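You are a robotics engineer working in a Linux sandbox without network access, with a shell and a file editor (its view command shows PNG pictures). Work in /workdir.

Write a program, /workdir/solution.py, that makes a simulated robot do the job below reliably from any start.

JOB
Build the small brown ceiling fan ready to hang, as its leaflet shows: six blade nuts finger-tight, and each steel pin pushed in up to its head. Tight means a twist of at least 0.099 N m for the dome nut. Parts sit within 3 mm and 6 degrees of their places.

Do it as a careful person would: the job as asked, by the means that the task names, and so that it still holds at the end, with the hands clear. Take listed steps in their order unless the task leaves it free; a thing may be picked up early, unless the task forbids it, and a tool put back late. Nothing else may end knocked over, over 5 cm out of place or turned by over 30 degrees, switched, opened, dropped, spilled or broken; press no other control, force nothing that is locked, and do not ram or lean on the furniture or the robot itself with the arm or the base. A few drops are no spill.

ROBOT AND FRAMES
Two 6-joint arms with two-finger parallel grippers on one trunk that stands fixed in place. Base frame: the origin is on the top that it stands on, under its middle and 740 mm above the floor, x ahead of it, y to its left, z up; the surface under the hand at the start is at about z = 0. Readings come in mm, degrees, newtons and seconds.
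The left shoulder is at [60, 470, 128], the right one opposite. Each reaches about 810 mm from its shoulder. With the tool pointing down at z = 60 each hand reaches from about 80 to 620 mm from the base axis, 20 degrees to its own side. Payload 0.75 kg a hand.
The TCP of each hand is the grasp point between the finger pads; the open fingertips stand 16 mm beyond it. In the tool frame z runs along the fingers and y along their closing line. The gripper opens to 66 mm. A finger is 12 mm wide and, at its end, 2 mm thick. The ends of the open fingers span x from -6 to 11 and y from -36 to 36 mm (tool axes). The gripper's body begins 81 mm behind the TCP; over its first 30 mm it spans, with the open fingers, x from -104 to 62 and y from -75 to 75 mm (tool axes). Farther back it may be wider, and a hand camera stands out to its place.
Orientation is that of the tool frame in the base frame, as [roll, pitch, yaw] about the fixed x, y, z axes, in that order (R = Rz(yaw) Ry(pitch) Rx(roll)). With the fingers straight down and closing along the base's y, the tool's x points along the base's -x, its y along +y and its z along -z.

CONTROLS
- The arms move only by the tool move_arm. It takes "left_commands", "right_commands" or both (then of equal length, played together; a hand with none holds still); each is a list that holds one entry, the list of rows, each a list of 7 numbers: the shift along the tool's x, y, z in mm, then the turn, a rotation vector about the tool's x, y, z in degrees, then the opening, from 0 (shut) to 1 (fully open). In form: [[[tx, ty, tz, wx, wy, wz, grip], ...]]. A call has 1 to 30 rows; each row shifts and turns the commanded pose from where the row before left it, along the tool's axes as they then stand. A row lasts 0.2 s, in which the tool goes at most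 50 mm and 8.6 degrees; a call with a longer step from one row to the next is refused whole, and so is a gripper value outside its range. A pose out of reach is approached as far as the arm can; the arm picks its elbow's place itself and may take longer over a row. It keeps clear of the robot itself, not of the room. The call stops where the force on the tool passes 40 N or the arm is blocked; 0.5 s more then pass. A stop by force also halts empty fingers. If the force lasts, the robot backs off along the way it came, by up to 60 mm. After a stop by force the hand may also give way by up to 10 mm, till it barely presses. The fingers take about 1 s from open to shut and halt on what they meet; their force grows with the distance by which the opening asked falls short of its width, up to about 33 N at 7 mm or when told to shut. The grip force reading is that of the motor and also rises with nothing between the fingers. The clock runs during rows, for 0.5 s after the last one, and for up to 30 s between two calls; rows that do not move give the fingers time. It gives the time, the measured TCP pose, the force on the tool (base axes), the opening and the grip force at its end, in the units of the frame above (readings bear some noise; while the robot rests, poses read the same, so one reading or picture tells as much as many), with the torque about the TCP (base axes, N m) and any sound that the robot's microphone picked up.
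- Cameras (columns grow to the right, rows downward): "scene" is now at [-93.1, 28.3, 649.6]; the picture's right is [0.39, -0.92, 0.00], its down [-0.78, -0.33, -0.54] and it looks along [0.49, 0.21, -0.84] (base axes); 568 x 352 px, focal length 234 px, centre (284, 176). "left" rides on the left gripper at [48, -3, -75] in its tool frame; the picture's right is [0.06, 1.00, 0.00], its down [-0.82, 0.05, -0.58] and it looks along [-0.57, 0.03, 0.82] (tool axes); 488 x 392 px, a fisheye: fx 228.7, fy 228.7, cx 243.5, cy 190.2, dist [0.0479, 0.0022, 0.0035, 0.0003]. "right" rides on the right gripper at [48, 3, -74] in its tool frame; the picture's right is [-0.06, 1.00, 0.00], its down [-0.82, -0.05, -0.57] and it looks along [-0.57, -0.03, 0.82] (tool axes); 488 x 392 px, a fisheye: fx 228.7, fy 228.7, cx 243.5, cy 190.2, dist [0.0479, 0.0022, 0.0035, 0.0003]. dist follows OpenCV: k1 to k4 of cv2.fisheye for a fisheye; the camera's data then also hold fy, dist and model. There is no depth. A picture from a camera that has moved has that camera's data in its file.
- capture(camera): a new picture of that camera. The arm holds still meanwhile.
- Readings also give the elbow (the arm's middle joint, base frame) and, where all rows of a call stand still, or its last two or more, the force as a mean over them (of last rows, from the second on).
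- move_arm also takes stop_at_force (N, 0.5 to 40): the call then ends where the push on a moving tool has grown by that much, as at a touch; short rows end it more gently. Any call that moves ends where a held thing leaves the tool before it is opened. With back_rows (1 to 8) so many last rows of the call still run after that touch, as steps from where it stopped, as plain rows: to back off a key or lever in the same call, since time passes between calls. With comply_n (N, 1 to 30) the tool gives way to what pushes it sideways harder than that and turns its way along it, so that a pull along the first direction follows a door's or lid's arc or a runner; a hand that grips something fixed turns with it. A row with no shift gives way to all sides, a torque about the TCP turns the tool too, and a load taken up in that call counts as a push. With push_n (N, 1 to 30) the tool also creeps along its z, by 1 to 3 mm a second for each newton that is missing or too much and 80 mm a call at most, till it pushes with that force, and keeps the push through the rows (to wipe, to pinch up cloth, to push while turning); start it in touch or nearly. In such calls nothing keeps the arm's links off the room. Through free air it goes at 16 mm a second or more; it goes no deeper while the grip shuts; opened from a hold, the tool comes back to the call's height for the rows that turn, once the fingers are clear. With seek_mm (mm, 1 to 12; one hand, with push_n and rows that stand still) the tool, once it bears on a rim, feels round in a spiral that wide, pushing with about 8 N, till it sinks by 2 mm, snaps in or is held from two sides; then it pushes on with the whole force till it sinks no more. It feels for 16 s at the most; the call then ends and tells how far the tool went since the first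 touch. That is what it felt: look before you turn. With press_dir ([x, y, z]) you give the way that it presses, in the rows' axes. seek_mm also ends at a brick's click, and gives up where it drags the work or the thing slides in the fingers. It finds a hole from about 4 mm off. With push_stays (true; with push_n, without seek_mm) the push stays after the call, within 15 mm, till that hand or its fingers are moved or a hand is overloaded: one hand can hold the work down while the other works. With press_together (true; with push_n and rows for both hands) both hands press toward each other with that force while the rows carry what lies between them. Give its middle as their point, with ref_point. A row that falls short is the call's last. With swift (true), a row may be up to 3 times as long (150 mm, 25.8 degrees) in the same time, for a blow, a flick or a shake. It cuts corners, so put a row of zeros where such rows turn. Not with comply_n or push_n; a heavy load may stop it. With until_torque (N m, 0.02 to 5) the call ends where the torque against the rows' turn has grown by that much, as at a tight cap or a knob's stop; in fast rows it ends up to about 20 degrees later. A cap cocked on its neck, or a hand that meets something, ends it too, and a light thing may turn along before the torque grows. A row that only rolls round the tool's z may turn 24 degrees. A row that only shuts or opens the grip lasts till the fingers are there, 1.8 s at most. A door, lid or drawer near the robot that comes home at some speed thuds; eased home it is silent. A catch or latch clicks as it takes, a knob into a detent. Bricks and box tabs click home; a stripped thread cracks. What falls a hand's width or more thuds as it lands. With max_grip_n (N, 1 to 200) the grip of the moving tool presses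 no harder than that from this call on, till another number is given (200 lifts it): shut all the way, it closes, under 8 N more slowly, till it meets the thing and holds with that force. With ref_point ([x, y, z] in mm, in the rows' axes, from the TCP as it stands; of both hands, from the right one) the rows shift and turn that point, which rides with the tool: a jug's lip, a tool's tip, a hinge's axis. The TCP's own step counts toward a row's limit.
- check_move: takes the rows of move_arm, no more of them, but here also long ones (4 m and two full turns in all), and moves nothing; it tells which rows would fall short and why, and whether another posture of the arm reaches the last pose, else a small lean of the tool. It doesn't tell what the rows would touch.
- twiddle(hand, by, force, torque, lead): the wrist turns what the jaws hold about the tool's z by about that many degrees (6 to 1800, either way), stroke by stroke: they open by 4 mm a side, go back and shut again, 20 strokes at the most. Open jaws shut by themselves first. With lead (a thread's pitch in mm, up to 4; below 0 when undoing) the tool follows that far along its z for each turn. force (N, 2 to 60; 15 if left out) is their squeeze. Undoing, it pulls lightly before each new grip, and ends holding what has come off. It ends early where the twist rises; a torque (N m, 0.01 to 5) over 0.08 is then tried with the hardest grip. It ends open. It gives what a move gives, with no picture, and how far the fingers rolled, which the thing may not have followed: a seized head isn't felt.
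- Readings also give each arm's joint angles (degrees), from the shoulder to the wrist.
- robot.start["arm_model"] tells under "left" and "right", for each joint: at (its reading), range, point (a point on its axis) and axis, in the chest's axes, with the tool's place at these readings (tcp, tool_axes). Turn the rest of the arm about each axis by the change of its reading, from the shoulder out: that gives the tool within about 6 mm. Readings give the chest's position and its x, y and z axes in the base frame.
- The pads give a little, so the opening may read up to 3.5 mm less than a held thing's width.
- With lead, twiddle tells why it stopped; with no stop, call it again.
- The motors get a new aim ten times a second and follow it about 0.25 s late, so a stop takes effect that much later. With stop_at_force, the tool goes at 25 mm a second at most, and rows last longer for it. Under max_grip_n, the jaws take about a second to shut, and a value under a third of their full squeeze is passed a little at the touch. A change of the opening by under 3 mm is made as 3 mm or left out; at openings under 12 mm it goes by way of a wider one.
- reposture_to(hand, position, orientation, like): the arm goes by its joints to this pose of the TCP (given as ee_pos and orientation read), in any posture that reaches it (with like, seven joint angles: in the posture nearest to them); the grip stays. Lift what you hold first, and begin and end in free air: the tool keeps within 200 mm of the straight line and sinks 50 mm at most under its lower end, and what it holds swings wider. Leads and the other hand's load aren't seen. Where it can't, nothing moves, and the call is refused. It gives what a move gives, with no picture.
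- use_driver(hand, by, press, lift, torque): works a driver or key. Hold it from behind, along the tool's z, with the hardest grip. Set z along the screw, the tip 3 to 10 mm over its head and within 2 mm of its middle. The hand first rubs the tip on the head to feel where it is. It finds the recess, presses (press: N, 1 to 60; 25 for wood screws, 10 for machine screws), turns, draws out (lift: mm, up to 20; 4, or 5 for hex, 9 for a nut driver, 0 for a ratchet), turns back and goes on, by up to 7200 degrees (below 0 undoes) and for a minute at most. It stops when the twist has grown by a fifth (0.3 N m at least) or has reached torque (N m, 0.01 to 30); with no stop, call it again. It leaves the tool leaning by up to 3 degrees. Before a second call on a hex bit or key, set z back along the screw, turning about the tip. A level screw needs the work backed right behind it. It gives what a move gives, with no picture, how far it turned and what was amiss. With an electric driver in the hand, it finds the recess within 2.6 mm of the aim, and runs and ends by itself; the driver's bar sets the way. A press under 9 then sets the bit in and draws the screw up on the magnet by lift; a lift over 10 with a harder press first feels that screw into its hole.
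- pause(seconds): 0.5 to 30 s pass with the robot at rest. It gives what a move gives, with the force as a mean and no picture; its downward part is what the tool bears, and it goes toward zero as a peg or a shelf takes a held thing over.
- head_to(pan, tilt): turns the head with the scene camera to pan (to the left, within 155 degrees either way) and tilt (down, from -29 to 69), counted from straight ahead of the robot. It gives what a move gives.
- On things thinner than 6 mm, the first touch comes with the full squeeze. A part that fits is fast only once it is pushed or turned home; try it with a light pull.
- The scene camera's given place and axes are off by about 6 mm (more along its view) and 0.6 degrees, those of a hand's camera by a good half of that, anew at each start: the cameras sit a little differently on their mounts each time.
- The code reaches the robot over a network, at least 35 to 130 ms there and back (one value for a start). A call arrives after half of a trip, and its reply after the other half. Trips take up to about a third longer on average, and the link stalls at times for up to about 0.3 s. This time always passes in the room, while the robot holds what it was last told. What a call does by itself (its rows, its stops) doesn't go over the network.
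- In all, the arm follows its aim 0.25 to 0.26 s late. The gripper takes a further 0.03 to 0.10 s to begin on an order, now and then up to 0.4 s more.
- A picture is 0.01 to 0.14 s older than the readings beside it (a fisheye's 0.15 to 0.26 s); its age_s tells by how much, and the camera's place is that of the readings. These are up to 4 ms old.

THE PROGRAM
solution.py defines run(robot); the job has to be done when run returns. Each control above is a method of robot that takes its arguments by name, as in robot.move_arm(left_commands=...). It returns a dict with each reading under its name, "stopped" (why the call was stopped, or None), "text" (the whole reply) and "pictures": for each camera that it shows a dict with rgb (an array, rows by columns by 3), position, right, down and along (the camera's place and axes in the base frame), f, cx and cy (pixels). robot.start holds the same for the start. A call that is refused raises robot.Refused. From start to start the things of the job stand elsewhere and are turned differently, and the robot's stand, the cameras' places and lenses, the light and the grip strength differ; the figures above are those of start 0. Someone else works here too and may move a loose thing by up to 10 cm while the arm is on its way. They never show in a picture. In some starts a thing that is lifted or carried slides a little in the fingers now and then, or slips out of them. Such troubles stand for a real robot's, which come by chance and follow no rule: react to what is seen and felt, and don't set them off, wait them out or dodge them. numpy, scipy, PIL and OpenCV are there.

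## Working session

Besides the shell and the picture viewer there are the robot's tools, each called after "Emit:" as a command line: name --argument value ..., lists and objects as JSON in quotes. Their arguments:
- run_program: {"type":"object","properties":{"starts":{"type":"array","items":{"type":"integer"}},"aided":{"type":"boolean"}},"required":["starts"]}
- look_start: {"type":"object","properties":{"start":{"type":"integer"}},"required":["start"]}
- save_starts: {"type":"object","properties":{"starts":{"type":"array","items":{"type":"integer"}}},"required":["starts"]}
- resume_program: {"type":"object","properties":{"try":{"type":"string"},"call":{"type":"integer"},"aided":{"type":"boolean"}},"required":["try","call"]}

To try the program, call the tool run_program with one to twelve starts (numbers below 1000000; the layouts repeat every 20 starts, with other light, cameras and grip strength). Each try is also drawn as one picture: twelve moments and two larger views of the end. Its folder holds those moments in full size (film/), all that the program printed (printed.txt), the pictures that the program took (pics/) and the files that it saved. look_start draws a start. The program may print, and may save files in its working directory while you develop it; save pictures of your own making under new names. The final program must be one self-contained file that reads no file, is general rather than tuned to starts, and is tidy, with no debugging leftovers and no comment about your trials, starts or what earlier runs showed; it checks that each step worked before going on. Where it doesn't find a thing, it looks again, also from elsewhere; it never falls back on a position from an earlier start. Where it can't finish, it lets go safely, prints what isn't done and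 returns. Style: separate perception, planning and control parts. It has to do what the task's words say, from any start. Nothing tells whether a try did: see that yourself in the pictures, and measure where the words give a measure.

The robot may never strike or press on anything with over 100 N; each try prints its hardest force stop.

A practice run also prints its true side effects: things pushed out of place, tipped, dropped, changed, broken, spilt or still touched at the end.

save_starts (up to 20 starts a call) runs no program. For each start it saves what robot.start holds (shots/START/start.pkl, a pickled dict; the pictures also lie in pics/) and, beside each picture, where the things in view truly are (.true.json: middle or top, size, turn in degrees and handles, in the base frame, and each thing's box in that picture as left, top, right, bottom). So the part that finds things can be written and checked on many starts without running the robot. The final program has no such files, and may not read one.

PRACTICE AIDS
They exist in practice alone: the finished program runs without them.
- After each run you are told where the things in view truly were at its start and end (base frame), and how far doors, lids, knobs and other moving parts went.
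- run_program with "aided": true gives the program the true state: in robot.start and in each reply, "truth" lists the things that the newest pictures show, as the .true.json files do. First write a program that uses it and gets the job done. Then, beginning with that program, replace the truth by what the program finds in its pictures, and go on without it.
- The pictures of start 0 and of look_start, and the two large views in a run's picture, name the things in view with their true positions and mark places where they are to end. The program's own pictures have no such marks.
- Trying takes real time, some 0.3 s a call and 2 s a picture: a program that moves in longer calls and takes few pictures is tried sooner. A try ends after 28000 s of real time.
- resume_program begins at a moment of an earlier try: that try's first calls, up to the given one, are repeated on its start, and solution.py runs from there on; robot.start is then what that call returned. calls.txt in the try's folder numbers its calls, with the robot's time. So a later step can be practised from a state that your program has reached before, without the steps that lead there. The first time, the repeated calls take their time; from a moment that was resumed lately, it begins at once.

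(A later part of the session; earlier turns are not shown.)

```bash
cd /workdir && cat src/k_job.py
```

```text
# ======================================================================================
# The job: the leaflet's steps, each checked before the next
# ======================================================================================

STROKE, PITCH, NUT_OPENING, LIGHT_GRIP = 300.0, 1.25, 25.0, 6
LEAST_TWIST, AIMED_TWIST = 0.135, 0.17


class Fetching(Handling):
    """Gets parts into the left hand, and moves those aside that would be in the way or out of its reach."""

    def __init__(self, robot):
        super().__init__(robot)
        self.open_joints, self.berth = [joint for joint, _ in BLADE_JOINTS], []

    def persist(self, step, *arguments, tries=6):
        """Do a step, and after a trouble clear up and do it again."""
        for attempt in range(tries):
            try:
                while self.lost:
                    thing = self.lost.pop()
                    self.go_home(self.right)
                    self.search(thing.kind, thing.middle)
                return step(*arguments)
            except (Trouble, self.robot.Refused) as trouble:
                print(f"trouble: {trouble}")
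                if attempt == tries - 1:
                    raise Trouble(str(trouble))
                if isinstance(trouble, Missing):
                    self.forget(trouble.thing)
                for arm in (self.left, self.right):
                    if not arm.at_home:
                        self.withdraw(arm)

    def shadow(self, joints, droops=(0, 10)):
        """The lumps that blades will fill, level or drooping, with some room round them."""
        poses = [self.motor.T @ joint.seat @ shift(2, y) @ turn(y=droop)
                 for joint in joints for y in (-3, 3) for droop in droops]
        return [(lump, T) for T in poses for lump in BLADE.lumps]

    def plan(self, arm, thing, ends):
        start = Place(thing.T, thing.kind.period)
        return plan_transfer(arm.planner, thing.kind, start, ends, self.room.obstacles([thing]), arm.q)

    def takers(self, thing, obstacles):
        return [arm for arm in (self.left, self.right) if can_take(arm.planner, thing, obstacles, arm.q)]

    def handy(self, kind, spot, obstacles):
        """Whether the left hand could take a part from a spot in a good grasp for mounting it."""
        return any(best_stance(self.left.planner, kind, [Place(spot.T, kind.period)], grasp, obstacles, self.left.q)
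                   for grasp in GRASPS[kind] if grasp.mounts and grasp.cost < 0.4)

    def choose_berth(self):
        """Pick the spot at which the right hand can lay a blade down for the left one."""
        room, fan = self.room, self.shadow(self.open_joints)
        lumps = room.fixtures + room.boards + room.holders + lumps_of([self.motor]) + fan
        right, obstacles, self.berth = self.right, Obstacles(lumps), room.fixtures
        for spot in itertools.islice(free_spots(BLADE, lumps, self.motor.T[:3, 3] * (0.5, 0, 0)), 30):
            if (best_stance(right.planner, BLADE, [spot], GRASPS[BLADE][0], obstacles, right.q)
                    and self.handy(BLADE, spot, obstacles)):
                self.berth = [(lump, spot.T) for lump in BLADE.lumps]
                return

    def park(self, thing, depth=0):
        """Move a part to a free spot from which the left arm can take it. Move first what keeps the hands off it."""
        room, arms = self.room, self.takers(thing, self.room.obstacles([thing]))
        lumps = self.taken_room(thing) + lumps_of([thing] if thing.kind is not BLADE else [])
        later = room.obstacles([thing], self.shadow(self.open_joints, [0]) if thing.kind is not BLADE else ())
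        spots = itertools.islice(free_spots(thing.kind, lumps, thing.T[:3, 3]), 40 if arms else 0)
        for spot in spots:
            if not self.handy(thing.kind, spot, later):
                continue
            plans = {arm: self.plan(arm, thing, [spot]) for arm in arms}
            costs = {arm: sum(s.cost for s in plan) + 2 * (arm is self.right) for arm, plan in plans.items() if plan}
            if costs:
                return self.relocate(min(costs, key=costs.get), thing, spot)
        others = sorted((t for t in room.loose() if t is not thing), key=lambda t: distance(t.T, thing.T))
        for rank, other in enumerate(others if depth < 2 else []):
            if arms:
                hinders = thing.kind is BLADE and other.kind is not BLADE and Obstacles(self.berth).gap_to(other) < 12
            else:
                hinders = rank < 5 and self.takers(thing, room.obstacles([thing, other]))
            if hinders:
                return self.park(other, depth + 1)
        raise Trouble(f"no way to move the {thing.kind.name} aside")

    def taken_room(self, thing):
        """The lumps among which a part has to be laid down. The berth is kept for blades that are out of reach."""
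        room = self.room
        berth = self.berth if thing.kind is not BLADE and room.loose(BLADE) else []
        return (room.fixtures + room.boards + room.holders + lumps_of(room.others(thing))
                + self.shadow(self.open_joints) + berth)

    def relocate(self, arm, thing, spot):
        if arm is self.right:
            self.call_right_arm()
        plan = self.plan(arm, thing, [spot])
        if not plan:
            raise Trouble(f"no way to move the {thing.kind.name} aside")
        self.take(arm, thing, plan[0])
        self.put(arm, plan[1])
        self.go_home(self.right)

    def put_down(self, arm):
        """Lay whatever a hand holds on a free spot."""
        room, thing = self.room, arm.hold.thing
        for spot in itertools.islice(free_spots(thing.kind, self.taken_room(thing), thing.T[:3, 3]), 60):
            stance = best_stance(arm.planner, thing.kind, [spot], arm.hold.grasp, room.obstacles([thing]), arm.q)
            if stance:
                return self.put(arm, stance)
        raise Trouble(f"no room to put the {thing.kind.name} down")

    def empty_hands(self):
        for arm in (self.right, self.left):
            if arm.hold:
                self.put_down(arm)
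            self.go_home(self.right)

    def clear_for(self, joint):
        """Move aside what a blade would cover."""
        self.empty_hands()
        room, shadow = self.room, Obstacles(self.shadow([joint]))

        def covered(thing):
            gap = shadow.gap_to(thing)
            later = room.obstacles(room.loose(), self.shadow([joint], [0]))
            return gap < 8 or gap < 120 and not can_take(self.left.planner, thing, later, self.left.q)

        for _ in range(len(room.things)):
            thing = next((t for t in room.loose() if t.kind is not BLADE and covered(t)), None)
            if not thing:
                return
            self.park(thing)

    def fetch(self, joint, host):
        """Take a part for a joint. Gives its seat in the host's frame, turned as the hand can best reach it."""
        arm, kind, ends = self.left, joint.kind, [joint.place(host)]

        def turned_seat(stance):
            return joint.seat @ pose(R=(inv(ends[0].T) @ stance.T)[:3, :3])

        if arm.hold and arm.hold.thing.kind is kind and arm.hold.grasp.mounts:
            stance = best_stance(arm.planner, kind, ends, arm.hold.grasp, self.room.obstacles([arm.hold.thing]), arm.q)
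            if stance:
                return turned_seat(stance)
        self.empty_hands()
        for _ in range(5):
            things = self.room.loose(kind) or self.search(kind)
            if not things:
                raise Trouble(f"no {kind.name} is to be found")
            covered = Obstacles(self.shadow(self.open_joints) or self.room.fixtures)
            things.sort(key=lambda t: covered.gap_to(t) if kind is NUT else np.linalg.norm(t.middle - arm.chain.shoulder))
            for thing in things:
                if kind is ROD:
                    self.find_holes(thing)
                plan = self.plan(arm, thing, ends)
                if plan:
                    self.take(arm, thing, plan[0])
                    return turned_seat(plan[1])
            self.park(things[0])
        raise Trouble(f"no way to fetch the {kind.name}")

    def find_holes(self, rod):
        """Look at the standing rod from several sides to tell which way its cross holes run."""
        views = [self.look_at(self.left, apply(rod.T, (0, 0, 60)), 150, ranked(yaw, 45)) for yaw in (-125, -65)]
        rod.T = drilled(rod.T, ROD_BORES, [view for view in views if view], range(0, 180, 2))


class Assembly(Fetching):
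    """Builds the fan."""

    def __init__(self, robot):
        super().__init__(robot)
        self.seated, self.done, self.friction = {}, [], [0.065]

    def host_of(self, joint):
        return next(t for t in self.room.things if t.fitted and t.kind is joint.host)

    def seat(self, joint, thing, proud=0.0):
        """Count a part as one of the fan's."""
        host, A = self.host_of(joint), carried(inv(joint.seat))
        thing.T = host.T @ moved(joint.seat, proud * joint.way)
        thing.fitted, thing.play = True, joint.play + A @ host.play @ A.T
        self.seated[joint] = thing

    def measure(self, joint, view, seen):
        """Where a part sits, from its seat on the host as seen and in the seat's axes; None if it does not show."""
        thing, seat, way = self.seated[joint], seen @ joint.seat, joint.seat[:3, :3].T @ joint.way
        near, far = (joint.play + np.diag(np.r_[s * way, 0, 0, spin * (joint.period == 180)] ** 2)
                     for s, spin in ((1.5, 2), (8, 12)))
        guess = seat @ inv(self.host_of(joint).T @ joint.seat) @ thing.T
        found = fit_near_or_far(thing.kind.mesh, guess, near, far, view, blockers_of(self.room.others(thing)))
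        return difference(seat, found.T) if convincing(found, thing.kind) else None

    def inspect(self, joint):
        """Measure a part, from further sides if need be. One that shows from none counts as missing."""
        arm, host = self.left, self.host_of(joint)
        for side in (joint.side, (-40, 45), (-100, 30)):
            target = apply(host.T @ joint.seat, (0, 0, 12))
            view = self.look_at(arm, target, 130, ranked(*side)) if side else arm.look()
            off = view and self.measure(joint, view, self.see_host(host, view))
            if off is not None:
                return off
        raise Missing(self.seated.pop(joint))

    def reseat(self, joint, off, short=-2.5):
        """Take hold of a part that sits proud or turned, and bring it that near to its seat."""
        arm, thing, host = self.left, self.seated[joint], self.host_of(joint)
        thing.T = nudged(host.T @ joint.seat, off)
        place, obstacles = joint.place(host, 3), self.room.obstacles([thing])
        place.T = thing.T
        stances = [best_stance(arm.planner, thing.kind, [place], grasp, obstacles, arm.q, carrying=False)
                   for grasp in GRASPS[thing.kind] if grasp.mounts]
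        if not any(stances):
            raise Trouble(f"the {thing.kind.name} cannot be reached to set it right")
        stance = min(filter(None, stances), key=lambda s: s.cost + s.grasp.cost)
        goal = host.T @ joint.seat @ inv(thing.T) @ stance.T
        self.take(arm, thing, stance)
        try:
            arm.line(pose(thing.T[:3, 3], goal[:3, :3]) @ inv(arm.hold.T), 3, touching=True)
            self.advance(arm, goal, unit(place.way), short)
        finally:
            self.let_go(arm)
            self.seat(joint, thing, max(short, 0))

    def bring(self, joint):
        """Fetch a part and put it on. One that slips from the fingers on the way in may have dropped into place."""
        arm, host = self.left, self.host_of(joint)
        seat = self.fetch(joint, host)
        thing = arm.hold.thing
        try:
            (self.insert_pin if joint.kind is PIN else self.insert)(arm, joint, host, seat)
        except Missing:
            if np.linalg.norm((thing.T - host.T @ seat)[:3, 3]) > joint.depth + 1:
                raise
        self.let_go(arm)
        self.seat(joint, thing, joint.depth - PIN_INSIDE if joint.kind is PIN else 0)

    def set_right(self, joint):
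        for _ in range(4):
            off = self.inspect(joint)
            proud = joint.seat[:3, :3] @ off[:3] @ joint.way
            if proud < {BLADE: 5.5, REEL: 3.5}.get(joint.kind, 2.5) and (joint.period != 180 or abs(off[5]) < 6):
                return
            self.reseat(joint, off)
        raise Trouble(f"the {joint.kind.name} does not sit in its place")

    def pinch(self, bore, attitude, edge):
        """Close the fingertips on a pin's head and on the far side of its host. Gives the opening that is left.

        The far finger stays where it is and backs the host, so the fan is not pushed over.
        """
        arm = self.left
        tool = pinching(bore, attitude, edge, PINCH_WIDE)
        arm.line(tool @ shift(z=-8), 8)
        arm.settle(tool @ shift(z=-8), FINGERTIP * EZ, -tool[:3, 2], 1.0)
        arm.line(tool, 3)
        arm.settle(tool, FINGERTIP * EZ, bore[:3, 1], 0.7, slack=0.5)
        for width in np.arange(FULL_OPENING - 7, PINCHED - 5, -5):
            arm.grip = width / FULL_OPENING
            arm.line(pinching(bore, attitude, edge, max(width - 2, PINCHED)), 3, touching=True, max_grip_n=200)
            if arm.width > width + 2.5:
                break
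        width = arm.open_to(arm.width - 6)
        arm.open_to(width + 18)
        arm.line(arm.tool @ shift(z=-APPROACH), 8)
        return width

    def press_home(self, joint):
        """Pinch a pin in. The fingertips must take its head but let its point pass, which the opening shows."""
        arm, pin, host = self.left, self.seated[joint], self.host_of(joint)
        height, edge = shift(z=joint.seat[2, 3]), PINCH_EDGE
        for _ in range(5):
            attitude = pinch_attitude(arm.planner, host.T @ height, self.room.obstacles([pin]))
            arm.grip = 1.0
            self.go_to(arm, pinching(host.T @ height, attitude, edge + APPROACH, PINCH_WIDE))
            view = arm.look()
            seen = self.see_host(host, view)
            off = self.measure(joint, view, seen)
            if off is not None and -off[2] > 21:
                self.reseat(joint, off, 10)
                continue
            width = self.pinch(pose((seen @ height)[:3, 3], host.T[:3, :3]), attitude, edge)
            if PINCHED - 3 < width < PINCHED + 0.5:
                return self.seat(joint, pin)
            if width < PINCHED and off is None:
                self.inspect(joint)
            edge += 1.2 * np.sign(width - PINCHED)
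        raise Trouble("the pin does not go in up to its head")

    def mount(self, joint):
        if joint not in self.seated:
            self.bring(joint)
        (self.press_home if joint.kind is PIN else self.set_right)(joint)

    def set_nut(self, joint, goal):
        """Lower the held nut onto its stud, anew where the hand has strayed on the way down."""
        arm = self.left
        for _ in range(4):
            self.poise(arm, goal, (joint.depth + 2.5) * EZ, joint.tip, 0.55)
            self.advance(arm, goal, EZ, joint.depth - 4.5)
            if np.linalg.norm((arm.hold.thing.T - goal)[:2, 3]) < 1.2:
                return

    def start_nut(self, joint):
        """Set a nut on its stud with the wrist wound back, give it a first turn and see that it has taken."""
        arm, motor = self.left, self.motor
        seat = self.fetch(joint, motor)
        nut = arm.hold.thing
        seat = seat @ turn(z=arm.chain.solve(motor.T @ seat @ inv(arm.hold.T))[5] + STROKE / 2)
        for attempt in range(4):
            goal = self.align(arm, motor, seat, joint.peek) @ seat
            if (np.abs(arm.hold.slid) > (2, 2, 3.5, 6, 6, 20)).any():
                break
            self.set_nut(joint, goal)
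            arm.roll(STROKE, max_grip_n=LIGHT_GRIP)
            view = arm.look()
            self.see_held(arm, view)
            off = (nut.T - self.see_fan(view) @ joint.seat)[:3, 3]
            if off[2] < joint.depth - 1 + 0.3 * attempt and np.linalg.norm(off[:2]) < 1.6:
                arm.carry(None)
                self.seat(joint, nut, joint.depth - 3)
                return arm.relax()
            arm.roll(-STROKE - 15)
            arm.open_to(0, max_grip_n=SQUEEZE[NUT])
            self.back_off(arm, joint, goal, EZ)
        self.put_down(arm)
        raise Trouble("the nut does not take to its stud")

    def sight_nut(self, joint):
        """Look at a nut from between the open fingers. Gives its seat, turned as the nut is, and its height over it."""
        arm, nut = self.left, self.seated[joint]
        over = pose(nut.T[:3, 3] + (FINGERTIP + 8) * EZ, pointing())
        if distance(arm.tool, over) > 15:
            over = over @ turn(z=-STROKE / 2 - arm.chain.solve(over)[5])
            arm.grip = NUT_OPENING / FULL_OPENING
            self.go_to(arm, moved(over, APPROACH * EZ))
            arm.line(moved(over, 6 * EZ), 8)
        arm.roll(-STROKE / 2 - arm.q[5], NUT_OPENING, rest=1)
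        view = arm.look()
        seat = self.see_fan(view) @ joint.seat
        height = (nut.T - self.motor.T @ joint.seat)[2, 3]
        guesses = [on_table(moved(seat, height * EZ) @ turn(z=yaw), 0.5, 6, 2.0, 0.5) for yaw in range(0, 60, 15)]
        found = fit(NUT.mesh, guesses, [view], blockers_of(self.room.others(nut)))
        if not convincing(found, NUT) or found.contrast < 0.25:
            raise Missing(self.seated.pop(joint))
        height = max(0.0, (found.T - seat)[2, 3])
        nut.T = moved(self.motor.T @ joint.seat, height * EZ)
        return pose((*found.T[:2, 3], seat[2, 3]), level(found.T)[:3, :3]), height

    def close_in(self, seat, tips, pad):
        """Bring the open fingers beside a nut's flats, with their tips that high over the seat."""
        arm = self.left
        yaw = heading(-arm.tool[:3, 0])
        yaw += wrap(heading(seat[:3, 0]) - yaw, NUT.period) if pad else 0
        tool = pose(apply(seat, tips * EZ), pointing(yaw)) @ shift(-pad, 0, -FINGERTIP)
        if pad:
            arm.line(moved(tool, 2.5 * EZ), 3)
        arm.settle(tool, FINGERTIP * EZ, EZ, 0.7, slack=0.3)
        arm.relax()

    def run_down(self, joint, seat, height):
        """Give a nut some long, light strokes. Tells whether it has met the blade."""
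        arm, nut = self.left, self.seated[joint]
        self.close_in(seat, max(height + 1.7, 4.9), 0)
        for stroke in range(3):
            if stroke:
                arm.roll(-STROKE / 2 - arm.q[5], NUT_OPENING - 4)
                self.friction.append(-arm.twist)
            pace = dict(rate=24, until_torque=0.08) if height > 3 else dict(rate=12, until_torque=0.04)
            stopped = arm.roll(STROKE / 2 - arm.q[5], 0, max_grip_n=LIGHT_GRIP, **pace)
            height = max(0.0, height - PITCH * (arm.q[5] + STROKE / 2) / 360)
            nut.T = moved(self.motor.T @ joint.seat, height * EZ)
            if stopped:
                return True
        return False

    def tighten(self, joint, seat):
        """Grip a nut hard and turn it in small steps. Tells whether it became tight."""
        arm, nut = self.left, self.seated[joint]
        self.close_in(seat, 2.8, 4)
        width, twists = arm.open_to(0, max_grip_n=200), [0.0, 0.0]
        for _ in range(18):
            arm.roll(2.5, rest=2)
            twists.append(arm.twist - np.median(self.friction))
            width = min(width, arm.width)
            if np.mean(twists[-3:]) > AIMED_TWIST or arm.width > width + 0.7:
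                break
        nut.T = pose((self.motor.T @ joint.seat)[:3, 3], level(arm.tool)[:3, :3])
        arm.relax()
        arm.open_to(NUT_OPENING)
        return np.convolve(twists, np.ones(3) / 3, "valid").max() > LEAST_TWIST

    def screw_on(self, joint):
        arm, met = self.left, False
        if joint not in self.seated:
            self.start_nut(joint)
        for _ in range(12):
            seat, height = self.sight_nut(joint)
            if met and height < 3 and self.tighten(joint, seat):
                self.seated[joint].firm = True
                return arm.line(moved(arm.tool, APPROACH * EZ), 9)
            met = self.run_down(joint, seat, height)
        raise Trouble("the nut does not become tight")

    def check_blade(self, joint):
        """See that a blade lies level under its nuts."""
        blade, seat = self.seated[joint], self.motor.T @ joint.seat
        view = self.look_at(self.left, apply(seat, (60, 0, 0)), 220, ranked(heading(seat[:3, 0]) + 90, 15))
        seen = self.see_fan(view) @ joint.seat
        found = fit(BLADE.mesh, [(seen, joint.play)], [view], blockers_of(self.room.others(blade)))
        off = difference(seen, found.T)
        if not convincing(found, BLADE) or np.linalg.norm(off[3:]) > 5:
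            raise Trouble("the blade does not lie level")
        blade.T, blade.firm = nudged(self.motor.T @ joint.seat, off), True

    def fix_blade(self, joint, nuts):
        self.persist(self.clear_for, joint)
        self.persist(self.mount, joint)
        self.open_joints.remove(joint)
        blade = self.seated[joint]
        blade.T = blade.T @ shift(x=14) @ turn(y=9) @ shift(x=-14)
        for nut in nuts:
            self.persist(self.screw_on, nut)
            self.seat(joint, blade)
        self.persist(self.check_blade, joint)
        self.done += [joint, *nuts]

    def build(self):
        self.persist(self.survey, tries=3)
        self.choose_berth()
        for joint, nuts in BLADE_JOINTS:
            self.fix_blade(joint, nuts)
        for joint in HANGER_JOINTS:
            self.persist(self.mount, joint)
            self.done.append(joint)

    def finish(self):
        """Leave the hands empty and clear of the work."""
        for step in (self.empty_hands, lambda: self.go_home(self.left)):
            try:
                self.persist(step, tries=2)
            except Trouble as trouble:
                print(f"could not clear the hands: {trouble}")


def run(robot):
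    job = Assembly(robot)
    try:
        job.build()
    except Trouble as trouble:
        joints = [j for joint, nuts in BLADE_JOINTS for j in (joint, *nuts)] + HANGER_JOINTS
        print(f"Stopped, as {trouble}. Not done:", ", ".join(j.kind.name for j in joints if j not in job.done))
    job.finish()
```

```bash
cd /workdir && cat src/j_handling.py
```

```text
# ======================================================================================
# Control: taking, carrying and leaving parts under the eye of the hand's camera
# ======================================================================================

PADS = shift(4, 0, 8)
TRIALS = ((0, 0), (0, 0), (1.3, 0), (-1.3, 0), (0, 1.3), (0, -1.3))
PIN_INSIDE = 24.0


class Missing(Trouble):
    """A part is not where it was thought to be."""

    def __init__(self, thing):
        super().__init__(f"the {thing.kind.name} is not where it was")
        self.thing = thing


class Hold:
    """A part in the fingers: its pose in the tool's axes with the doubt about it, and the opening that it makes."""

    def __init__(self, thing, grasp, seen, width):
        self.thing, self.grasp, self.width = thing, grasp, width
        slid = difference(PADS, seen @ grasp.T @ PADS) * (1, 0, 1, 0, 1, 0)
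        self.T = nudged(PADS, slid) @ inv(PADS) @ inv(grasp.T)
        self.pivot = 0.3 if thing.kind is NUT else 1.0
        self.C = spread([0.8, 0.5, 0.8, 0.8, 2.5 * self.pivot, 3 if thing.kind is ROD else 1], PADS, self.T)

    @property
    def skin(self):
        return apply(self.T, self.thing.kind.skin)

    @property
    def slid(self):
        """How the part has shifted and turned between the pads, from where the grasp should have it."""
        return difference(PADS, self.T @ self.grasp.T @ PADS)


def fit_near_or_far(mesh, T, near, far, view, blockers=None):
    """A fit within the near covariance, unless one within the far covariance is clearly better."""
    found = fit(mesh, [(T, near)], [view], blockers)
    if found.support < 0.8:
        other = fit(mesh, [(T, far)], [view], blockers, keep=3)
        if other.score > found.score + 0.07 and other.count > 0.75 * found.count:
            return other
    return found


def convincing(found, kind):
    return found.support > 0.55 * kind.clarity and found.count > 20


class Handling(Workshop):
    """Moves parts about."""

    def go_to(self, arm, tool):
        q = arm.planner.posture(tool)
        if q is None:
            raise Trouble("a pose is out of reach")
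        self.move(arm, q)

    def see_loose(self, thing, view, doubt=2.5):
        """Fit a resting part near where it is thought to be."""
        round_ = not thing.kind.period and abs(thing.T[2, 2]) > 0.99
        guesses = [on_table(thing.T, doubt, 0.1 if round_ else 4)]
        found = fit(thing.kind.mesh, guesses, [view], blockers_of(self.room.others(thing)))
        if not convincing(found, thing.kind) or found.support + 0.5 * found.contrast < 0.75 * thing.kind.clarity:
            raise Missing(thing)
        thing.T = found.T

    def see_held(self, arm, view):
        hold, tool = arm.hold, arm.tool
        self.feel_held(arm)
        near = hold.C + spread([0.3, 0.05, 0.3, 0.1, hold.pivot, 0.1], PADS, hold.T)
        far = hold.C + spread([3, 0.3, 4, 0.5, 7, 1], PADS, hold.T)
        blockers = blockers_of(self.room.others(hold.thing))
        found = fit_near_or_far(hold.thing.kind.mesh, tool @ hold.T, near, far, view, blockers)
        if found.support > 0.45 * hold.thing.kind.clarity:
            hold.T, hold.C = inv(tool) @ found.T, found.C
        hold.thing.T = tool @ hold.T

    @staticmethod
    def feel_held(arm):
        hold = arm.hold
        hold.thing.T = arm.tool @ hold.T
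        if arm.width < hold.width - min(3.0, 0.5 * hold.width):
            raise Missing(hold.thing)

    def see_fan(self, view):
        """Follow the fan over the table. Gives the motor's pose as it seems here, with the arm's own errors."""
        firm, motor = [t for t in self.room.things if t.firm], self.motor.T
        error = spread([0.5] * 3 + [0.15] * 3, view.T, motor)
        near, far = (error + spread([s, s, 0, 0, 0, s]) for s in (1.2, 5))
        mesh = sum((t.kind.mesh.at(inv(motor) @ t.T) for t in firm), Mesh())
        found = fit_near_or_far(mesh, motor, near, far, view, blockers_of(self.room.others(*firm)))
        if not convincing(found, MOTOR) or found.count < 60:
            return motor
        change = level(found.T) @ inv(motor)
        for thing in self.room.things:
            if thing.fitted:
                thing.T = change @ thing.T
        return found.T

    def see_host(self, host, view):
        """The pose of a part of the fan as it seems here."""
        guess = self.see_fan(view) @ inv(self.motor.T) @ host.T
        if host.firm:
            return guess
        C = host.play + spread([0.7] * 3 + [0.15] * 3, view.T, guess)
        found = fit(host.kind.mesh, [(guess, C)], [view], blockers_of(self.room.others(host)))
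        return found.T if convincing(found, host.kind) else guess

    def take(self, arm, thing, stance):
        """Grasp a part. A resting one is sighted from close by first, and lifted afterwards."""
        grasp, turning, before = stance.grasp, inv(thing.T) @ stance.T, thing.T
        arm.grip = grasp.opening / FULL_OPENING
        self.go_to(arm, moved(stance.tool, stance.back))
        if not thing.fitted:
            self.see_loose(thing, arm.look())
            if np.linalg.norm(apply(thing.T, grasp.point) - apply(before, grasp.point)) > 7:
                raise Trouble(f"the {thing.kind.name} has moved")
        tool, back = thing.T @ turning @ grasp.T, unit(stance.back)
        arm.line(moved(tool, stance.back / 2), 9, rest=0)
        arm.line(moved(tool, 4 * back), 7)
        arm.settle(moved(tool, 4 * back), (0, 0, 12), back, 0.6)
        arm.line(moved(arm.tool, back * ((tool - arm.tool)[:3, 3] @ back)), 3, touching=True)
        width = arm.open_to(0, max_grip_n=SQUEEZE.get(thing.kind, 200))
        if not max(grasp.width - 3.5, 0.3 * grasp.width) < width < grasp.width + 1:
            arm.open_to(grasp.opening)
            raise Missing(thing)
        thing.T = thing.T @ turning
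        arm.carry(Hold(thing, grasp, inv(arm.tool) @ thing.T, width))
        if not thing.fitted:
            arm.line(moved(arm.tool, stance.way), 8)
            self.see_held(arm, arm.look())

    def put(self, arm, stance):
        """Lay the held part on the table."""
        thing = arm.hold.thing
        self.go_to(arm, moved(stance.T, stance.way) @ inv(arm.hold.T))
        self.see_held(arm, arm.look())
        arm.line(moved(stance.T, 0.3 * stance.way) @ inv(arm.hold.T), 8, rest=0)
        arm.line(moved(stance.T, 5 * EZ) @ inv(arm.hold.T), 4)
        self.advance(arm, stance.T, EZ, -1)
        self.let_go(arm, stance.back)
        thing.T = moved(stance.T, (thing.T - stance.T)[:3, 3] * (1, 1, 0))
        self.see_loose(thing, arm.look())

    def align(self, arm, host, seat, peek):
        """Hold the part at an offset from its seat, as pictures show the two. Gives the host's pose."""
        def tool(T):
            return T @ pose(peek) @ seat @ inv(arm.hold.T)

        self.go_to(arm, tool(host.T))
        for _ in range(3):
            view = arm.look()
            self.see_held(arm, view)
            seen = self.see_host(host, view)
            step = difference(arm.tool, tool(seen))
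            if np.linalg.norm(step[:3]) < 6 and np.linalg.norm(step[3:]) < 4:
                break
            arm.line(tool(seen))
        return seen

    @staticmethod
    def poise(arm, goal, way, point, within=0.6):
        """Stop the held part short of its place by that way, with a point of it exactly in line."""
        tool = moved(goal, way) @ inv(arm.hold.T)
        arm.line(moved(tool, 6 * unit(way)), 9, rest=0, touching=True)
        arm.line(tool, 4)
        arm.settle(tool, apply(arm.hold.T, point), way, within)

    def advance(self, arm, goal, way, short):
        """Go straight on against a way till the held part is that short of its place. Gives the distance left."""
        left = self.left_to(arm, goal, way)
        guard = {"stop_at_force": 24} if left > short + 12 else {}
        arm.line(moved(arm.tool, way * (short - left)), 3 if abs(left - short) < 20 else 5, touching=True, **guard)
        return self.left_to(arm, goal, way)

    def left_to(self, arm, goal, way):
        self.feel_held(arm)
        return (arm.hold.thing.T - goal)[:3, 3] @ way

    def back_off(self, arm, joint, goal, way):
        arm.relax()
        self.advance(arm, goal, way, joint.peek @ joint.way)

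    def insert(self, arm, joint, host, seat):
        """Slide the held part onto its seat, in stages. Where it does not go in, back off and aim anew."""
        way = host.T[:3, :3] @ joint.way
        across = unit(np.cross(way, arm.tool[:3, 1]))
        stages = [(joint.depth - 6, 3.3)] + [(joint.depth - 15, 5)] * (joint.depth > 20) + [(-2.5, 7)]
        for a, b in TRIALS:
            seen = self.align(arm, host, seat, joint.peek)
            goal = moved(seen @ seat, a * across + b * np.cross(way, across))
            self.poise(arm, goal, (joint.depth + 3) * way, joint.tip)
            for short, allowance in stages:
                self.advance(arm, goal, way, short)
                self.see_held(arm, arm.look())
                if (apply(arm.hold.thing.T, joint.tip) - apply(goal, joint.tip)) @ way > short + allowance:
                    break
            else:
                return
            self.back_off(arm, joint, goal, way)
        raise Trouble(f"the {joint.kind.name} does not go in")

    def see_rocking(self, view, bore, guess, sway):
        """Fit the parts round a pin's bore as one body, which may have rocked that far. Gives the bore's pose."""
        near = [t for t in self.room.things if t.fitted and np.linalg.norm(t.middle - bore[:3, 3]) < 125]
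        mesh = sum((t.kind.mesh.at(inv(bore) @ t.T) for t in near), Mesh())
        foot = self.motor.T @ shift(z=60)
        rocking = np.degrees(sway / distance(foot, bore))
        C = spread([0.8, 0.5 + 0.4 * sway, 0.2, rocking, 0.2, 1], foot, bore) + spread([0.3] * 3 + [0.1] * 3, view.T, bore)
        return fit(mesh, [(guess, C)], [view], blockers_of(self.room.others(*near)), keep=3).T

    def insert_pin(self, arm, joint, host, seat):
        """Set the held pin into its hole, deep enough to stay there.

        The fan rocks under a light push, so each step counts only as far as the fan has not given way to it. Inside,
        the pin goes along the bore's proper line, which turns a twisted host back, and wriggles so as not to jam.
        """
        way, height = host.T[:3, :3] @ joint.way, shift(z=seat[2, 3])
        for a, b in TRIALS:
            seen = self.align(arm, host, seat, joint.peek)
            bore = pose((seen @ height)[:3, 3], host.T[:3, :3])
            goal = bore @ inv(height) @ seat
            mouth = pose((seen @ seat)[:3, 3] + a * bore[:3, 0] + b * EZ, goal[:3, :3])
            self.poise(arm, mouth, (joint.depth + 3) * way, joint.tip)
            upright = self.see_rocking(arm.look(), host.T @ height, bore, 1.5)
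            left, sway = self.advance(arm, mouth, way, joint.depth - 6.5), 3.0
            for _ in range(5):
                rocked = self.see_rocking(arm.look(), host.T @ height, moved(upright, -sway * way), 4)
                sway = (upright - rocked)[:3, 3] @ way
                inside = joint.depth - left - sway
                if inside < 3:
                    break
                if sway > 2.5:
                    left = self.advance(arm, goal, way, left + sway - 1)
                if inside > PIN_INSIDE - 3.5:
                    return
                lefts = np.linspace(left, max(left - 10, joint.depth - PIN_INSIDE), 4)[1:]
                for left, lift in zip(lefts, (1.2, -1.2, 0)):
                    arm.line(moved(goal, left * way + lift * EZ) @ inv(arm.hold.T), 3, rest=0, touching=True)
                left, sway = self.left_to(arm, goal, way), 3.0
            self.back_off(arm, joint, goal, way)
        raise Trouble("the pin does not go in")

    @staticmethod
    def let_go(arm, back=None):
        hold = arm.hold
        hold.thing.T = arm.tool @ hold.T
        arm.carry(None)
        arm.relax()
        arm.open_to(hold.grasp.opening)
        arm.line(arm.tool @ shift(z=-APPROACH) if back is None else moved(arm.tool, back), 8)

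    def withdraw(self, arm):
        """After a trouble, take the hand out from among the parts by the freest straight way."""
        if arm.hold:
            arm.open_to(0)
            try:
                self.feel_held(arm)
            except Missing:
                self.forget(arm.hold.thing)
                arm.hold = None
        arm.carry(arm.hold)
        obstacles, tool = self.room.obstacles([arm.hold and arm.hold.thing]), arm.tool
        load = arm.hold and arm.hold.skin

        def room(way):
            postures = [arm.planner.posture(moved(tool, s * way)) for s in (0.25, 0.5, 1)]
            return sum(-99 if q is None else arm.planner.gap(q, obstacles, arm.width, load) for q in postures)

        arm.relax()
        ways = [APPROACH * unit(way) for way in (EZ, -tool[:3, 2], EZ - tool[:3, 2])] + [0 * EZ]
        if arm.hold and arm.hold.thing.kind is PIN:
            ways.append(-APPROACH * arm.hold.thing.T[:3, 2])
        arm.line(moved(tool, max(ways[::-1], key=room)), 6, touching=True)

    def forget(self, thing):
        if thing in self.room.things:
            self.room.things.remove(thing)
            self.lost.append(thing)
```

```bash
cd /workdir && cat src/g_grasps.py src/i_survey.py
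```

```text
# ======================================================================================
# Planning: how to hold a part so that it can be taken at one place and left at another
# ======================================================================================

APPROACH = 45.0
SQUEEZE = {NUT: 10, REEL: 15}
PINCHED, PINCH_WIDE, PINCH_EDGE = 37.5, FULL_OPENING - 10, 4.0


class Grasp:
    """A way to hold a part whose width between the pads is known.

    The tool has a yaw and a lean in the part's frame, and the point lies depth beyond its TCP and pad along its x.
    A grasp that does not mount is good for moving the part on the table only.
    """

    def __init__(self, point, yaw, lean, depth, width, cost, mounts=True, pad=4.0, slack=12.0):
        self.point, self.T = point, pose(point, pointing(yaw, lean)) @ shift(-pad, 0, -depth)
        self.width, self.opening, self.cost, self.mounts = width, width + slack, cost, mounts


def tips_over(height, lean):
    """The height of the fingertips' middle when their lower corner is at that height."""
    return height + 5.2 * abs(np.sin(np.radians(lean)))


def both_ways(*leans):
    return [sign * lean for lean in leans for sign in (1, -1)]


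GRASPS = {
    BLADE: [Grasp((50, 0, tips_over(3, lean)), yaw, lean, 16, 21, abs(lean) / 30 + yaw / 180, yaw == 0, slack=16)
            for yaw in (0, 180) for lean in [0] + both_ways(10, 20, 30)],
    NUT: [Grasp((0, 0, 1.8), 0, 0, 16, 13, 0, pad=0)]
    + [Grasp((0, 0, tips_over(1.2, lean)), 0, lean, 14.5, 14.2, 0.3 + abs(lean) / 100, False, slack=7)
       for lean in (10, 20, 25, 30, 35, 42, 49, 55, -20, -35)],
    ROD: [Grasp((0, 0, 170), 90, lean, 6, 20, abs(lean - 12) / 40) for lean in (0, 12, 24)],
    PIN: [Grasp((1.5, 0, -5), 0, lean, 16, 12.5, cost, slack=10) for lean, cost in ((120, 0), (126, 0), (133, 1))],
    BELL: [Grasp((0, 0, 60.5), 0, lean, 9, 34, abs(lean - 60) / 40 if lean > 0 else 0.8)
           for lean in (52, 60, 68, -48, -56)]
    + [Grasp((0, 0, tips_over(54, lean)), 0, lean, 16, 34, 0.3, False) for lean in (0, 25)],
    RING: [Grasp((0, 0, 8), 0, lean, 13, 36, abs(lean - 54) / 40) for lean in (44, 50, 54, 57)]
    + [Grasp((0, 0, tips_over(1.5, lean)), 0, lean, 16, 36, 0.3, False) for lean in (0, 25, -25)],
    CUP: [Grasp((8 * np.sign(lean), side * 42, 44), 0, lean, 16, 4, abs(lean - 45) / 40 if lean > 0 else 0.8, slack=12)
          for side in (-1, 1) for lean in (35, 45, 55, -40)]
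    + [Grasp((0, 42, 41), 0, 0, 16, 4, 0.3, False, slack=12)],
    SHACKLE: [Grasp((0, 0, 50), 0, lean, 9, 28, abs(lean - 35) / 40, abs(lean) > 15)
              for lean in (0, 25, 35, 45, 55, -25, -40)],
    REEL: [Grasp((0, 0, 0), 0, lean, 11, 30, abs(lean - 55) / 80) for lean in (45, 55, 65, -46, -60)],
}


class Place:
    """A pose at which a part is taken or left; turns about its z by the period do as well (0: by any angle).

    The way leads out of a fit, in the room's axes. A part that lies free has none.
    """

    def __init__(self, T, period, way=None):
        self.T, self.period, self.way = T, period, way


class Stance:
    """A grasp at a place: the poses of part and tool, the way out for the two, and the way back for the hand alone."""

    def __init__(self, grasp, T, way, back, cost):
        self.grasp, self.T, self.tool, self.way, self.back, self.cost = grasp, T, T @ grasp.T, way, back, cost


def reachable_stances(planner, kind, place, grasp, near):
    points, margins = hand_skin(grasp.opening)
    step = 5 if kind is NUT and not grasp.mounts else place.period or 15
    for flip, angle in itertools.product((0, 180) if kind is REEL else (0,), np.arange(0, 360, step)):
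        T = place.T @ turn(x=flip) @ turn(z=angle)
        tool = T @ grasp.T
        roll = abs(angle_between(tool[:3, 1], EZ) - 90)
        if tool[2, 2] > 0 or place.way is None and roll > 8 or (apply(tool, points)[:, 2] - margins).min() < -1.5:
            continue
        up, rear = APPROACH * EZ, -APPROACH * tool[:3, 2]
        ways = [(up, rear), (up, up), (3 * EZ + rear, rear)] if place.way is None else [(place.way, rear)]
        for rank, (way, back) in enumerate(ways[:1 if tool[2, 2] < -0.999 else 3]):
            postures = [planner.posture(moved(tool, step)) for step in (0 * way, way, back)]
            if all(q is not None for q in postures):
                cost = np.mean([planner.strain(q) for q in postures]) * 2 + planner.length(postures[0], near) / 1500
                yield Stance(grasp, T, way, back, cost + roll / 30 + 0.3 * rank)


def best_stance(planner, kind, places, grasp, obstacles, near, carrying=True):
    """The cheapest stance with a free way for the open hand and for the loaded one, or None."""
    best, load = None, apply(inv(grasp.T), kind.skin)
    options = [s for place in places for s in reachable_stances(planner, kind, place, grasp, near)]
    for s in sorted(options, key=lambda s: s.cost):
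        if best and s.cost >= best.cost:
            break
        away = moved(s.tool, s.way)
        gap = planner.least_gap([s.tool, moved(s.tool, s.back)], obstacles, grasp.opening)
        if gap >= 0:
            gap = min(gap, planner.least_gap([s.tool, away], obstacles, grasp.width))
        loaded = [blend(s.tool, away, 0.2), away] if places[0].way is None and kind is not ROD else [away]
        if gap >= 0 and (not carrying or planner.least_gap(loaded, obstacles, grasp.width, load) >= 0):
            s.cost += 2 * ramp(gap, 8, 0) ** 2
            best = s if best is None or s.cost < best.cost else best
    return best


def plan_transfer(planner, kind, start, ends, obstacles, near):
    """The stances in which to take a part and to leave it at one of the ends, or None."""
    best, least = None, np.inf
    for grasp in sorted(GRASPS[kind], key=lambda g: g.cost):
        if grasp.cost + 0.5 < least and (grasp.mounts or ends[0].way is None):
            first = best_stance(planner, kind, [start], grasp, obstacles, near)
            last = first and best_stance(planner, kind, ends, grasp, obstacles, planner.posture(first.tool))
            if last and grasp.cost + first.cost + last.cost < least:
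                best, least = (first, last), grasp.cost + first.cost + last.cost
    return best


def can_take(planner, thing, obstacles, near):
    place = Place(thing.T, thing.kind.period)
    return any(best_stance(planner, thing.kind, [place], grasp, obstacles, near) for grasp in GRASPS[thing.kind])


def pinching(bore, attitude, edge, width):
    """The tool's pose with its fingertips' edge that far from a bore's line, centred on a width from its far end."""
    return bore @ pose((0, width / 2 - 14, 0), pointing(*attitude)) @ shift(-4.4, 0, -FINGERTIP - edge)


def pinch_attitude(planner, bore, obstacles):
    """The yaw and lean in which to pinch a pin, with the camera looking down on it if that can be had."""
    costs = {}
    for attitude in [(180, -lean) for lean in (25, 35, 45, 55)] + [(0, lean) for lean in (0, 15, 30, 40, 50)]:
        tools = [pinching(bore, attitude, PINCH_EDGE + back, PINCH_WIDE) for back in (0, APPROACH)]
        gap = min(planner.least_gap(tools, obstacles, FULL_OPENING),
                  planner.least_gap([pinching(bore, attitude, PINCH_EDGE, PINCHED)], obstacles, PINCHED + 18))
        if gap >= 0:
            strain = sum(planner.strain(planner.posture(tool)) for tool in tools)
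            costs[attitude] = strain + abs(attitude[1] + 35) / 100 + ramp(gap, 4, 0)
    if not costs:
        raise Trouble("the pin cannot be reached to press it home")
    return min(costs, key=costs.get)


def free_spots(kind, lumps, near, area=(90, 560, -160, 515), cell=5.0):
    """Places at which a part may be laid down, the roomiest first."""
    low = np.array(area[::2])
    grid = np.ones(((np.array(area[1::2]) - low) / cell).astype(int)[::-1], np.uint8)
    grid[[0, -1]] = grid[:, [0, -1]] = 0
    for lump, T in lumps:
        if apply(T, lump.corners)[:, 2].min() < 130:
            blank(grid, (apply(T, lump.corners)[:, :2] - low) / cell, 1)
    clearance = cell * cv2.distanceTransform(grid, cv2.DIST_L2, 5)
    rest = next((T for T, _, holder in RESTS[kind] if not holder), None)
    if rest is None:
        return
    points = brick(np.arange(area[0], area[1], 10), np.arange(area[2], area[3], 10), [0])
    period = kind.period if kind.period > 60 or tilt_of(rest) > 45 else 0
    yaws, scores = (0, -25, 25, -50, 50, -90, 90) if period else (0,), []
    for yaw in yaws:
        outline = thinned(apply(turn(z=yaw) @ rest, kind.skin)[:, :2], 12)
        gaps = lookup(clearance, (points[:, None, :2] + outline - low) / cell).min(1)
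        score = np.minimum(gaps, 60) - np.linalg.norm(points[:, :2] - near[:2], axis=1) / 25 - abs(yaw) / 10
        scores.append(np.where(gaps > 10, score, -np.inf))
    scores = np.array(scores)
    while np.isfinite(scores.max()):
        i, k = np.unravel_index(scores.argmax(), scores.shape)
        yield Place(pose(points[k]) @ turn(z=yaws[i]) @ rest, period)
        scores[i, np.linalg.norm(points - points[k], axis=1) < 35] = -np.inf


class Joint:
    """How a part goes onto its host. The seat, the way out of it and the peek are in the host's frame.

    The two begin to hold each other at that depth along the way, with the tip of the part leading. At the peek the
    camera sees both. The play is the covariance of the seated part's pose, and the side, a yaw and a lean of the
    tool, is the one from which the result is best checked.
    """

    def __init__(self, kind, host, seat, period, depth, peek, play, way=EZ, tip=0.0, side=None):
        self.kind, self.host, self.seat, self.period, self.depth = kind, host, seat, period, depth
        self.peek, self.play, self.way, self.tip, self.side = np.array(peek, float), play, way, tip * EZ, side

    def place(self, host, reach=None):
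        """Where the part is carried to, with the way to the height of the peek, or by that reach."""
        short = self.depth - 4 if self.kind is NUT else 0
        return Place(host.T @ moved(self.seat, short * self.way), self.period,
                     (reach or self.peek @ self.way - short) * host.T[:3, :3] @ self.way)


def blade_joint(seat):
    play = spread([0.6, 0.6, 0.6, 1, 5, 1], shift(x=14), np.eye(4))
    return Joint(BLADE, MOTOR, seat, 360, STUD_TOP - DECK, seat[:3, :3] @ (-28, 0, 30), play)


def nut_joint(seat, side):
    seat = seat @ shift(0, side * STUD_SIDE, PLATE)
    return Joint(NUT, MOTOR, seat, 0, STUD_TOP - DECK - PLATE, 34 * EZ, spread([0.3, 0.3, 0.5, 1, 1, 20]))


def socket_joint(kind, host, z, side):
    play = spread([0.3, 0.3, 0.2, 0.6, 0.6, 3], shift(z=14), np.eye(4))
    return Joint(kind, host, shift(z=z), 180, 28, 44 * EZ, play, side=side)


def sleeve_joint(kind, z, bore=0.0):
    play = spread([0.7, 0.7, 0.3, 1, 1, 0.1])
    return Joint(kind, ROD, shift(z=z), 0, ROD_LENGTH - z - bore, (ROD_LENGTH - z + 16) * EZ, play, tip=bore)


def pin_joint(host, z):
    play = spread([0.3, 0.3, 0.5, 1.5, 1.5, 0.1])
    return Joint(PIN, host, shift(0, 14, z) @ turn(x=90), 0, PIN_LENGTH, (0, 52, -5), play, EY, PIN_LENGTH, (0, 45))


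BLADE_JOINTS = [(blade_joint(seat), [nut_joint(seat, side) for side in (-1, 1)]) for seat in stud_pairs()]
HANGER_JOINTS = [
    socket_joint(ROD, MOTOR, COLLAR, (-90, 45)), pin_joint(ROD, ROD_HOLES[0]),
    sleeve_joint(BELL, -13, 49), sleeve_joint(RING, 53), sleeve_joint(CUP, 65),
    socket_joint(SHACKLE, ROD, ROD_HOLES[1] - SHACKLE_HOLES[0], (-90, 45)), pin_joint(SHACKLE, SHACKLE_HOLES[0]),
    Joint(REEL, SHACKLE, shift(z=SHACKLE_HOLES[1]) @ turn(x=90), 0, 26, 42 * EZ, spread([0.4, 0.4, 0.7, 1, 1, 0.1])),
    pin_joint(SHACKLE, SHACKLE_HOLES[1])]


# ======================================================================================
# The job: first getting to know the table and the arms
# ======================================================================================

# Yaw, lean and distance of the views of a landmark; and places of the table, from the motor, with those of their views
ROUND_THE_MOTOR = ((-40, 0, 300), (80, 0, 260), (20, 30, 290), (0, 45, 300), (-60, 30, 230), (-100, 45, 290),
                   (-140, 15, 260), (-180, 0, 240))
FROM_THE_RIGHT = ((40, 0, 300), (-40, 15, 250), (40, 30, 260), (100, 30, 280), (140, 0, 220))
OVER_THE_TABLE = ((100, 40, 220, -160, 15), (90, -70, 230, -120, 15), (0, -260, 310, -80, 30), (-130, -130, 280, -80, 15),
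                  (130, -80, 240, -40, 15), (160, 50, 230, -20, 15), (150, 180, 230, -20, 15), (10, 150, 230, -20, 15),
                  (-110, 210, 260, -60, 0), (100, 270, 230, -100, 30), (40, 290, 260, 40, 30))
UNSEEN = [(Lump(brick((130, 560), (-500, 540), (0, 75)), 200), np.eye(4))]


def ranked(yaw, lean, yaws=range(-180, 180, 20), leans=(0, 15, 30, 45)):
    """Tool attitudes in the order of their nearness to the wanted one."""
    return sorted(itertools.product(yaws, leans), key=lambda a: abs(wrap(a[0] - yaw)) + 2.5 * abs(a[1] - lean))


class Workshop:
    """The two arms and what they know of the table."""

    def __init__(self, robot):
        self.robot = robot
        self.left, self.right = Arm(robot, "left"), Arm(robot, "right")
        self.room = Room([arm.chain.shoulder for arm in (self.left, self.right)])
        self.motor, self.glances, self.lost = None, 0, []

    def move(self, arm, q, extra=()):
        """Take an arm to a posture along a free route."""
        obstacles = self.room.obstacles([arm.hold and arm.hold.thing], extra)
        width = arm.width if arm.hold else max(arm.width, arm.grip * FULL_OPENING)
        arm.travel(arm.planner.route(arm.q, q, obstacles, width, arm.hold and arm.hold.skin))

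    def go_home(self, arm):
        if not arm.at_home:
            self.move(arm, arm.home)

    def look_at(self, arm, target, reach, attitudes, extra=()):
        """A picture of a place from the first attitude that can be had, or None."""
        obstacles = self.room.obstacles(extra=extra)
        for further in (0, 50, -50, 110):
            for q in arm.planner.vantages(target, reach + further, attitudes, obstacles, arm.width):
                self.move(arm, q, extra=extra)
                return arm.look()
        return None

    def find_fingers(self, arm):
        picture = self.robot.start["pictures"][arm.side]
        for _ in range(3):
            found = fit_fingers(picture, arm.calibration.given_mount, arm.tint)
            if found.support > 0.8:
                return arm.calibration.see_fingers(found)
            arm.open_to(FULL_OPENING)
            arm.line(arm.tool @ turn(z=25))
            picture = arm.look().shot[0]

    def sight_landmark(self, arm, view, kind):
        """Improve an arm's calibration by a picture of its landmark."""
        calibration, q = arm.calibration, view.shot[1]
        found = fit(kind.mesh, [(calibration.landmark(), 2 * calibration.doubt(q))], [view], keep=3)
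        if found.support > 0.55 and found.count > 120:
            calibration.see_landmark(q, view.T, found)

    def overview(self):
        """Find the motor and the boards behind the parts with the head's camera."""
        picture = self.robot.start["pictures"]["scene"]
        for pan in (10, 35, -15, None):
            view = View(picture, given_pose(picture))
            found = detect(MOTOR, [view], [], 1)
            if found:
                self.motor = Thing(MOTOR, level(found[0].T))
                self.motor.fitted = self.motor.firm = True
                self.room.things.append(self.motor)
                return view
            if pan is not None:
                self.robot.head_to(pan=pan, tilt=55)
                picture = self.robot.capture(camera="scene")["pictures"]["scene"]
        raise Trouble("the motor is not to be seen")

    def survey(self):
        arm, room = self.left, self.room
        room.things, room.holders, room.boards = [], [], []
        scene = self.overview()
        unknown = UNSEEN + [(lump, shift(-20)) for lump, _ in find_backdrop(scene)]
        unknown += [(Lump(drum((45, -20), (45, 215)), 100), found.T) for found in detect(ROD, [scene], [self.motor], 2)]
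        views = self.calibrate(arm, self.motor, ROUND_THE_MOTOR, unknown)
        self.motor.T = drilled(arm.calibration.landmark(), SPINDLE_BORES, views, (0, 120, 240))
        for x, y, reach, yaw, lean in OVER_THE_TABLE:
            views.append(self.look_at(arm, self.motor.T[:3, 3] + (x, y, 0), reach, ranked(yaw, lean), unknown))
        views = [view for view in views if view]
        for kind, count in KIT.items():
            if kind.paint != BROWN and not room.boards:
                room.boards = find_backdrop(self.trued(scene))
            self.admit(kind, detect(kind, views, room.things, count, fixtures=room.fixtures + room.boards))
        for kind, count in KIT.items():
            while len(room.loose(kind)) < count and self.search(kind):
                pass
        return views

    def trued(self, view):
        """The head's view, with its pose set right by the things that are known."""
        whole = sum((t.kind.mesh.at(t.T) for t in self.room.things), Mesh())
        error = fit(whole, [(np.eye(4), spread([6, 6, 12, 1, 1, 1], view.T, np.eye(4)))], [view])
        view.T = inv(error.T) @ view.T
        return view

    def calibrate(self, arm, landmark, sides, unknown):
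        """Find an arm's errors by looking at a thing from several sides. Gives the views."""
        self.find_fingers(arm)
        arm.calibration.anchor, views = landmark.T, []
        target = apply(landmark.T, landmark.kind.core.mean(0))
        for yaw, lean, reach in sides:
            view = self.look_at(arm, target, reach, ranked(yaw, lean), unknown)
            if view:
                self.sight_landmark(arm, view, landmark.kind)
                views.append(view)
        if len(arm.calibration.sightings) < 0.6 * len(sides):
            raise Trouble(f"the {arm.side} hand's camera does not make out the {landmark.kind.name}")
        return [arm.view_of(*view.shot) for view in views]

    def call_right_arm(self):
        """Calibrate the right arm on the blade that lies nearest to it, or else on the motor."""
        arm, calibration = self.right, self.right.calibration
        self.go_home(self.left)
        if not calibration.sightings:
            landmark = min(self.room.loose(BLADE) + [self.motor], key=lambda t: t.T[1, 3])
            try:
                self.calibrate(arm, landmark, FROM_THE_RIGHT, UNSEEN)
            except Trouble:
                calibration.sightings.clear()
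                raise
            calibration.base = landmark.T @ inv(calibration.landmark()) @ calibration.base

    def search(self, kind, near=None):
        """Look for a part that is missing: first round the place where it was, then all over the table."""
        middle, room, views = self.motor.T[:3, 3], self.room, []
        spots = [middle + (x, y, 0) for x, y, *_ in OVER_THE_TABLE]
        if near is not None:
            spots = [near * (1, 1, 0)] * 2 + sorted(spots, key=lambda spot: np.linalg.norm(spot - near))
        for spot in spots:
            self.glances += 1
            view = self.look_at(self.left, spot, 270, ranked(137.5 * self.glances, 15), UNSEEN)
            views += [view] if view else []
            if view and len(views) > 1:
                found = detect(kind, views[-4:], room.things, 1, around(spot, 140), room.fixtures + room.boards)
                if found:
                    return self.admit(kind, found)
        return []

    def admit(self, kind, results):
        things = [Thing(kind, found.T) for found in results]
        self.room.things += things
        self.room.holders += [lump for found in results for lump in found.holder]
        return things
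```

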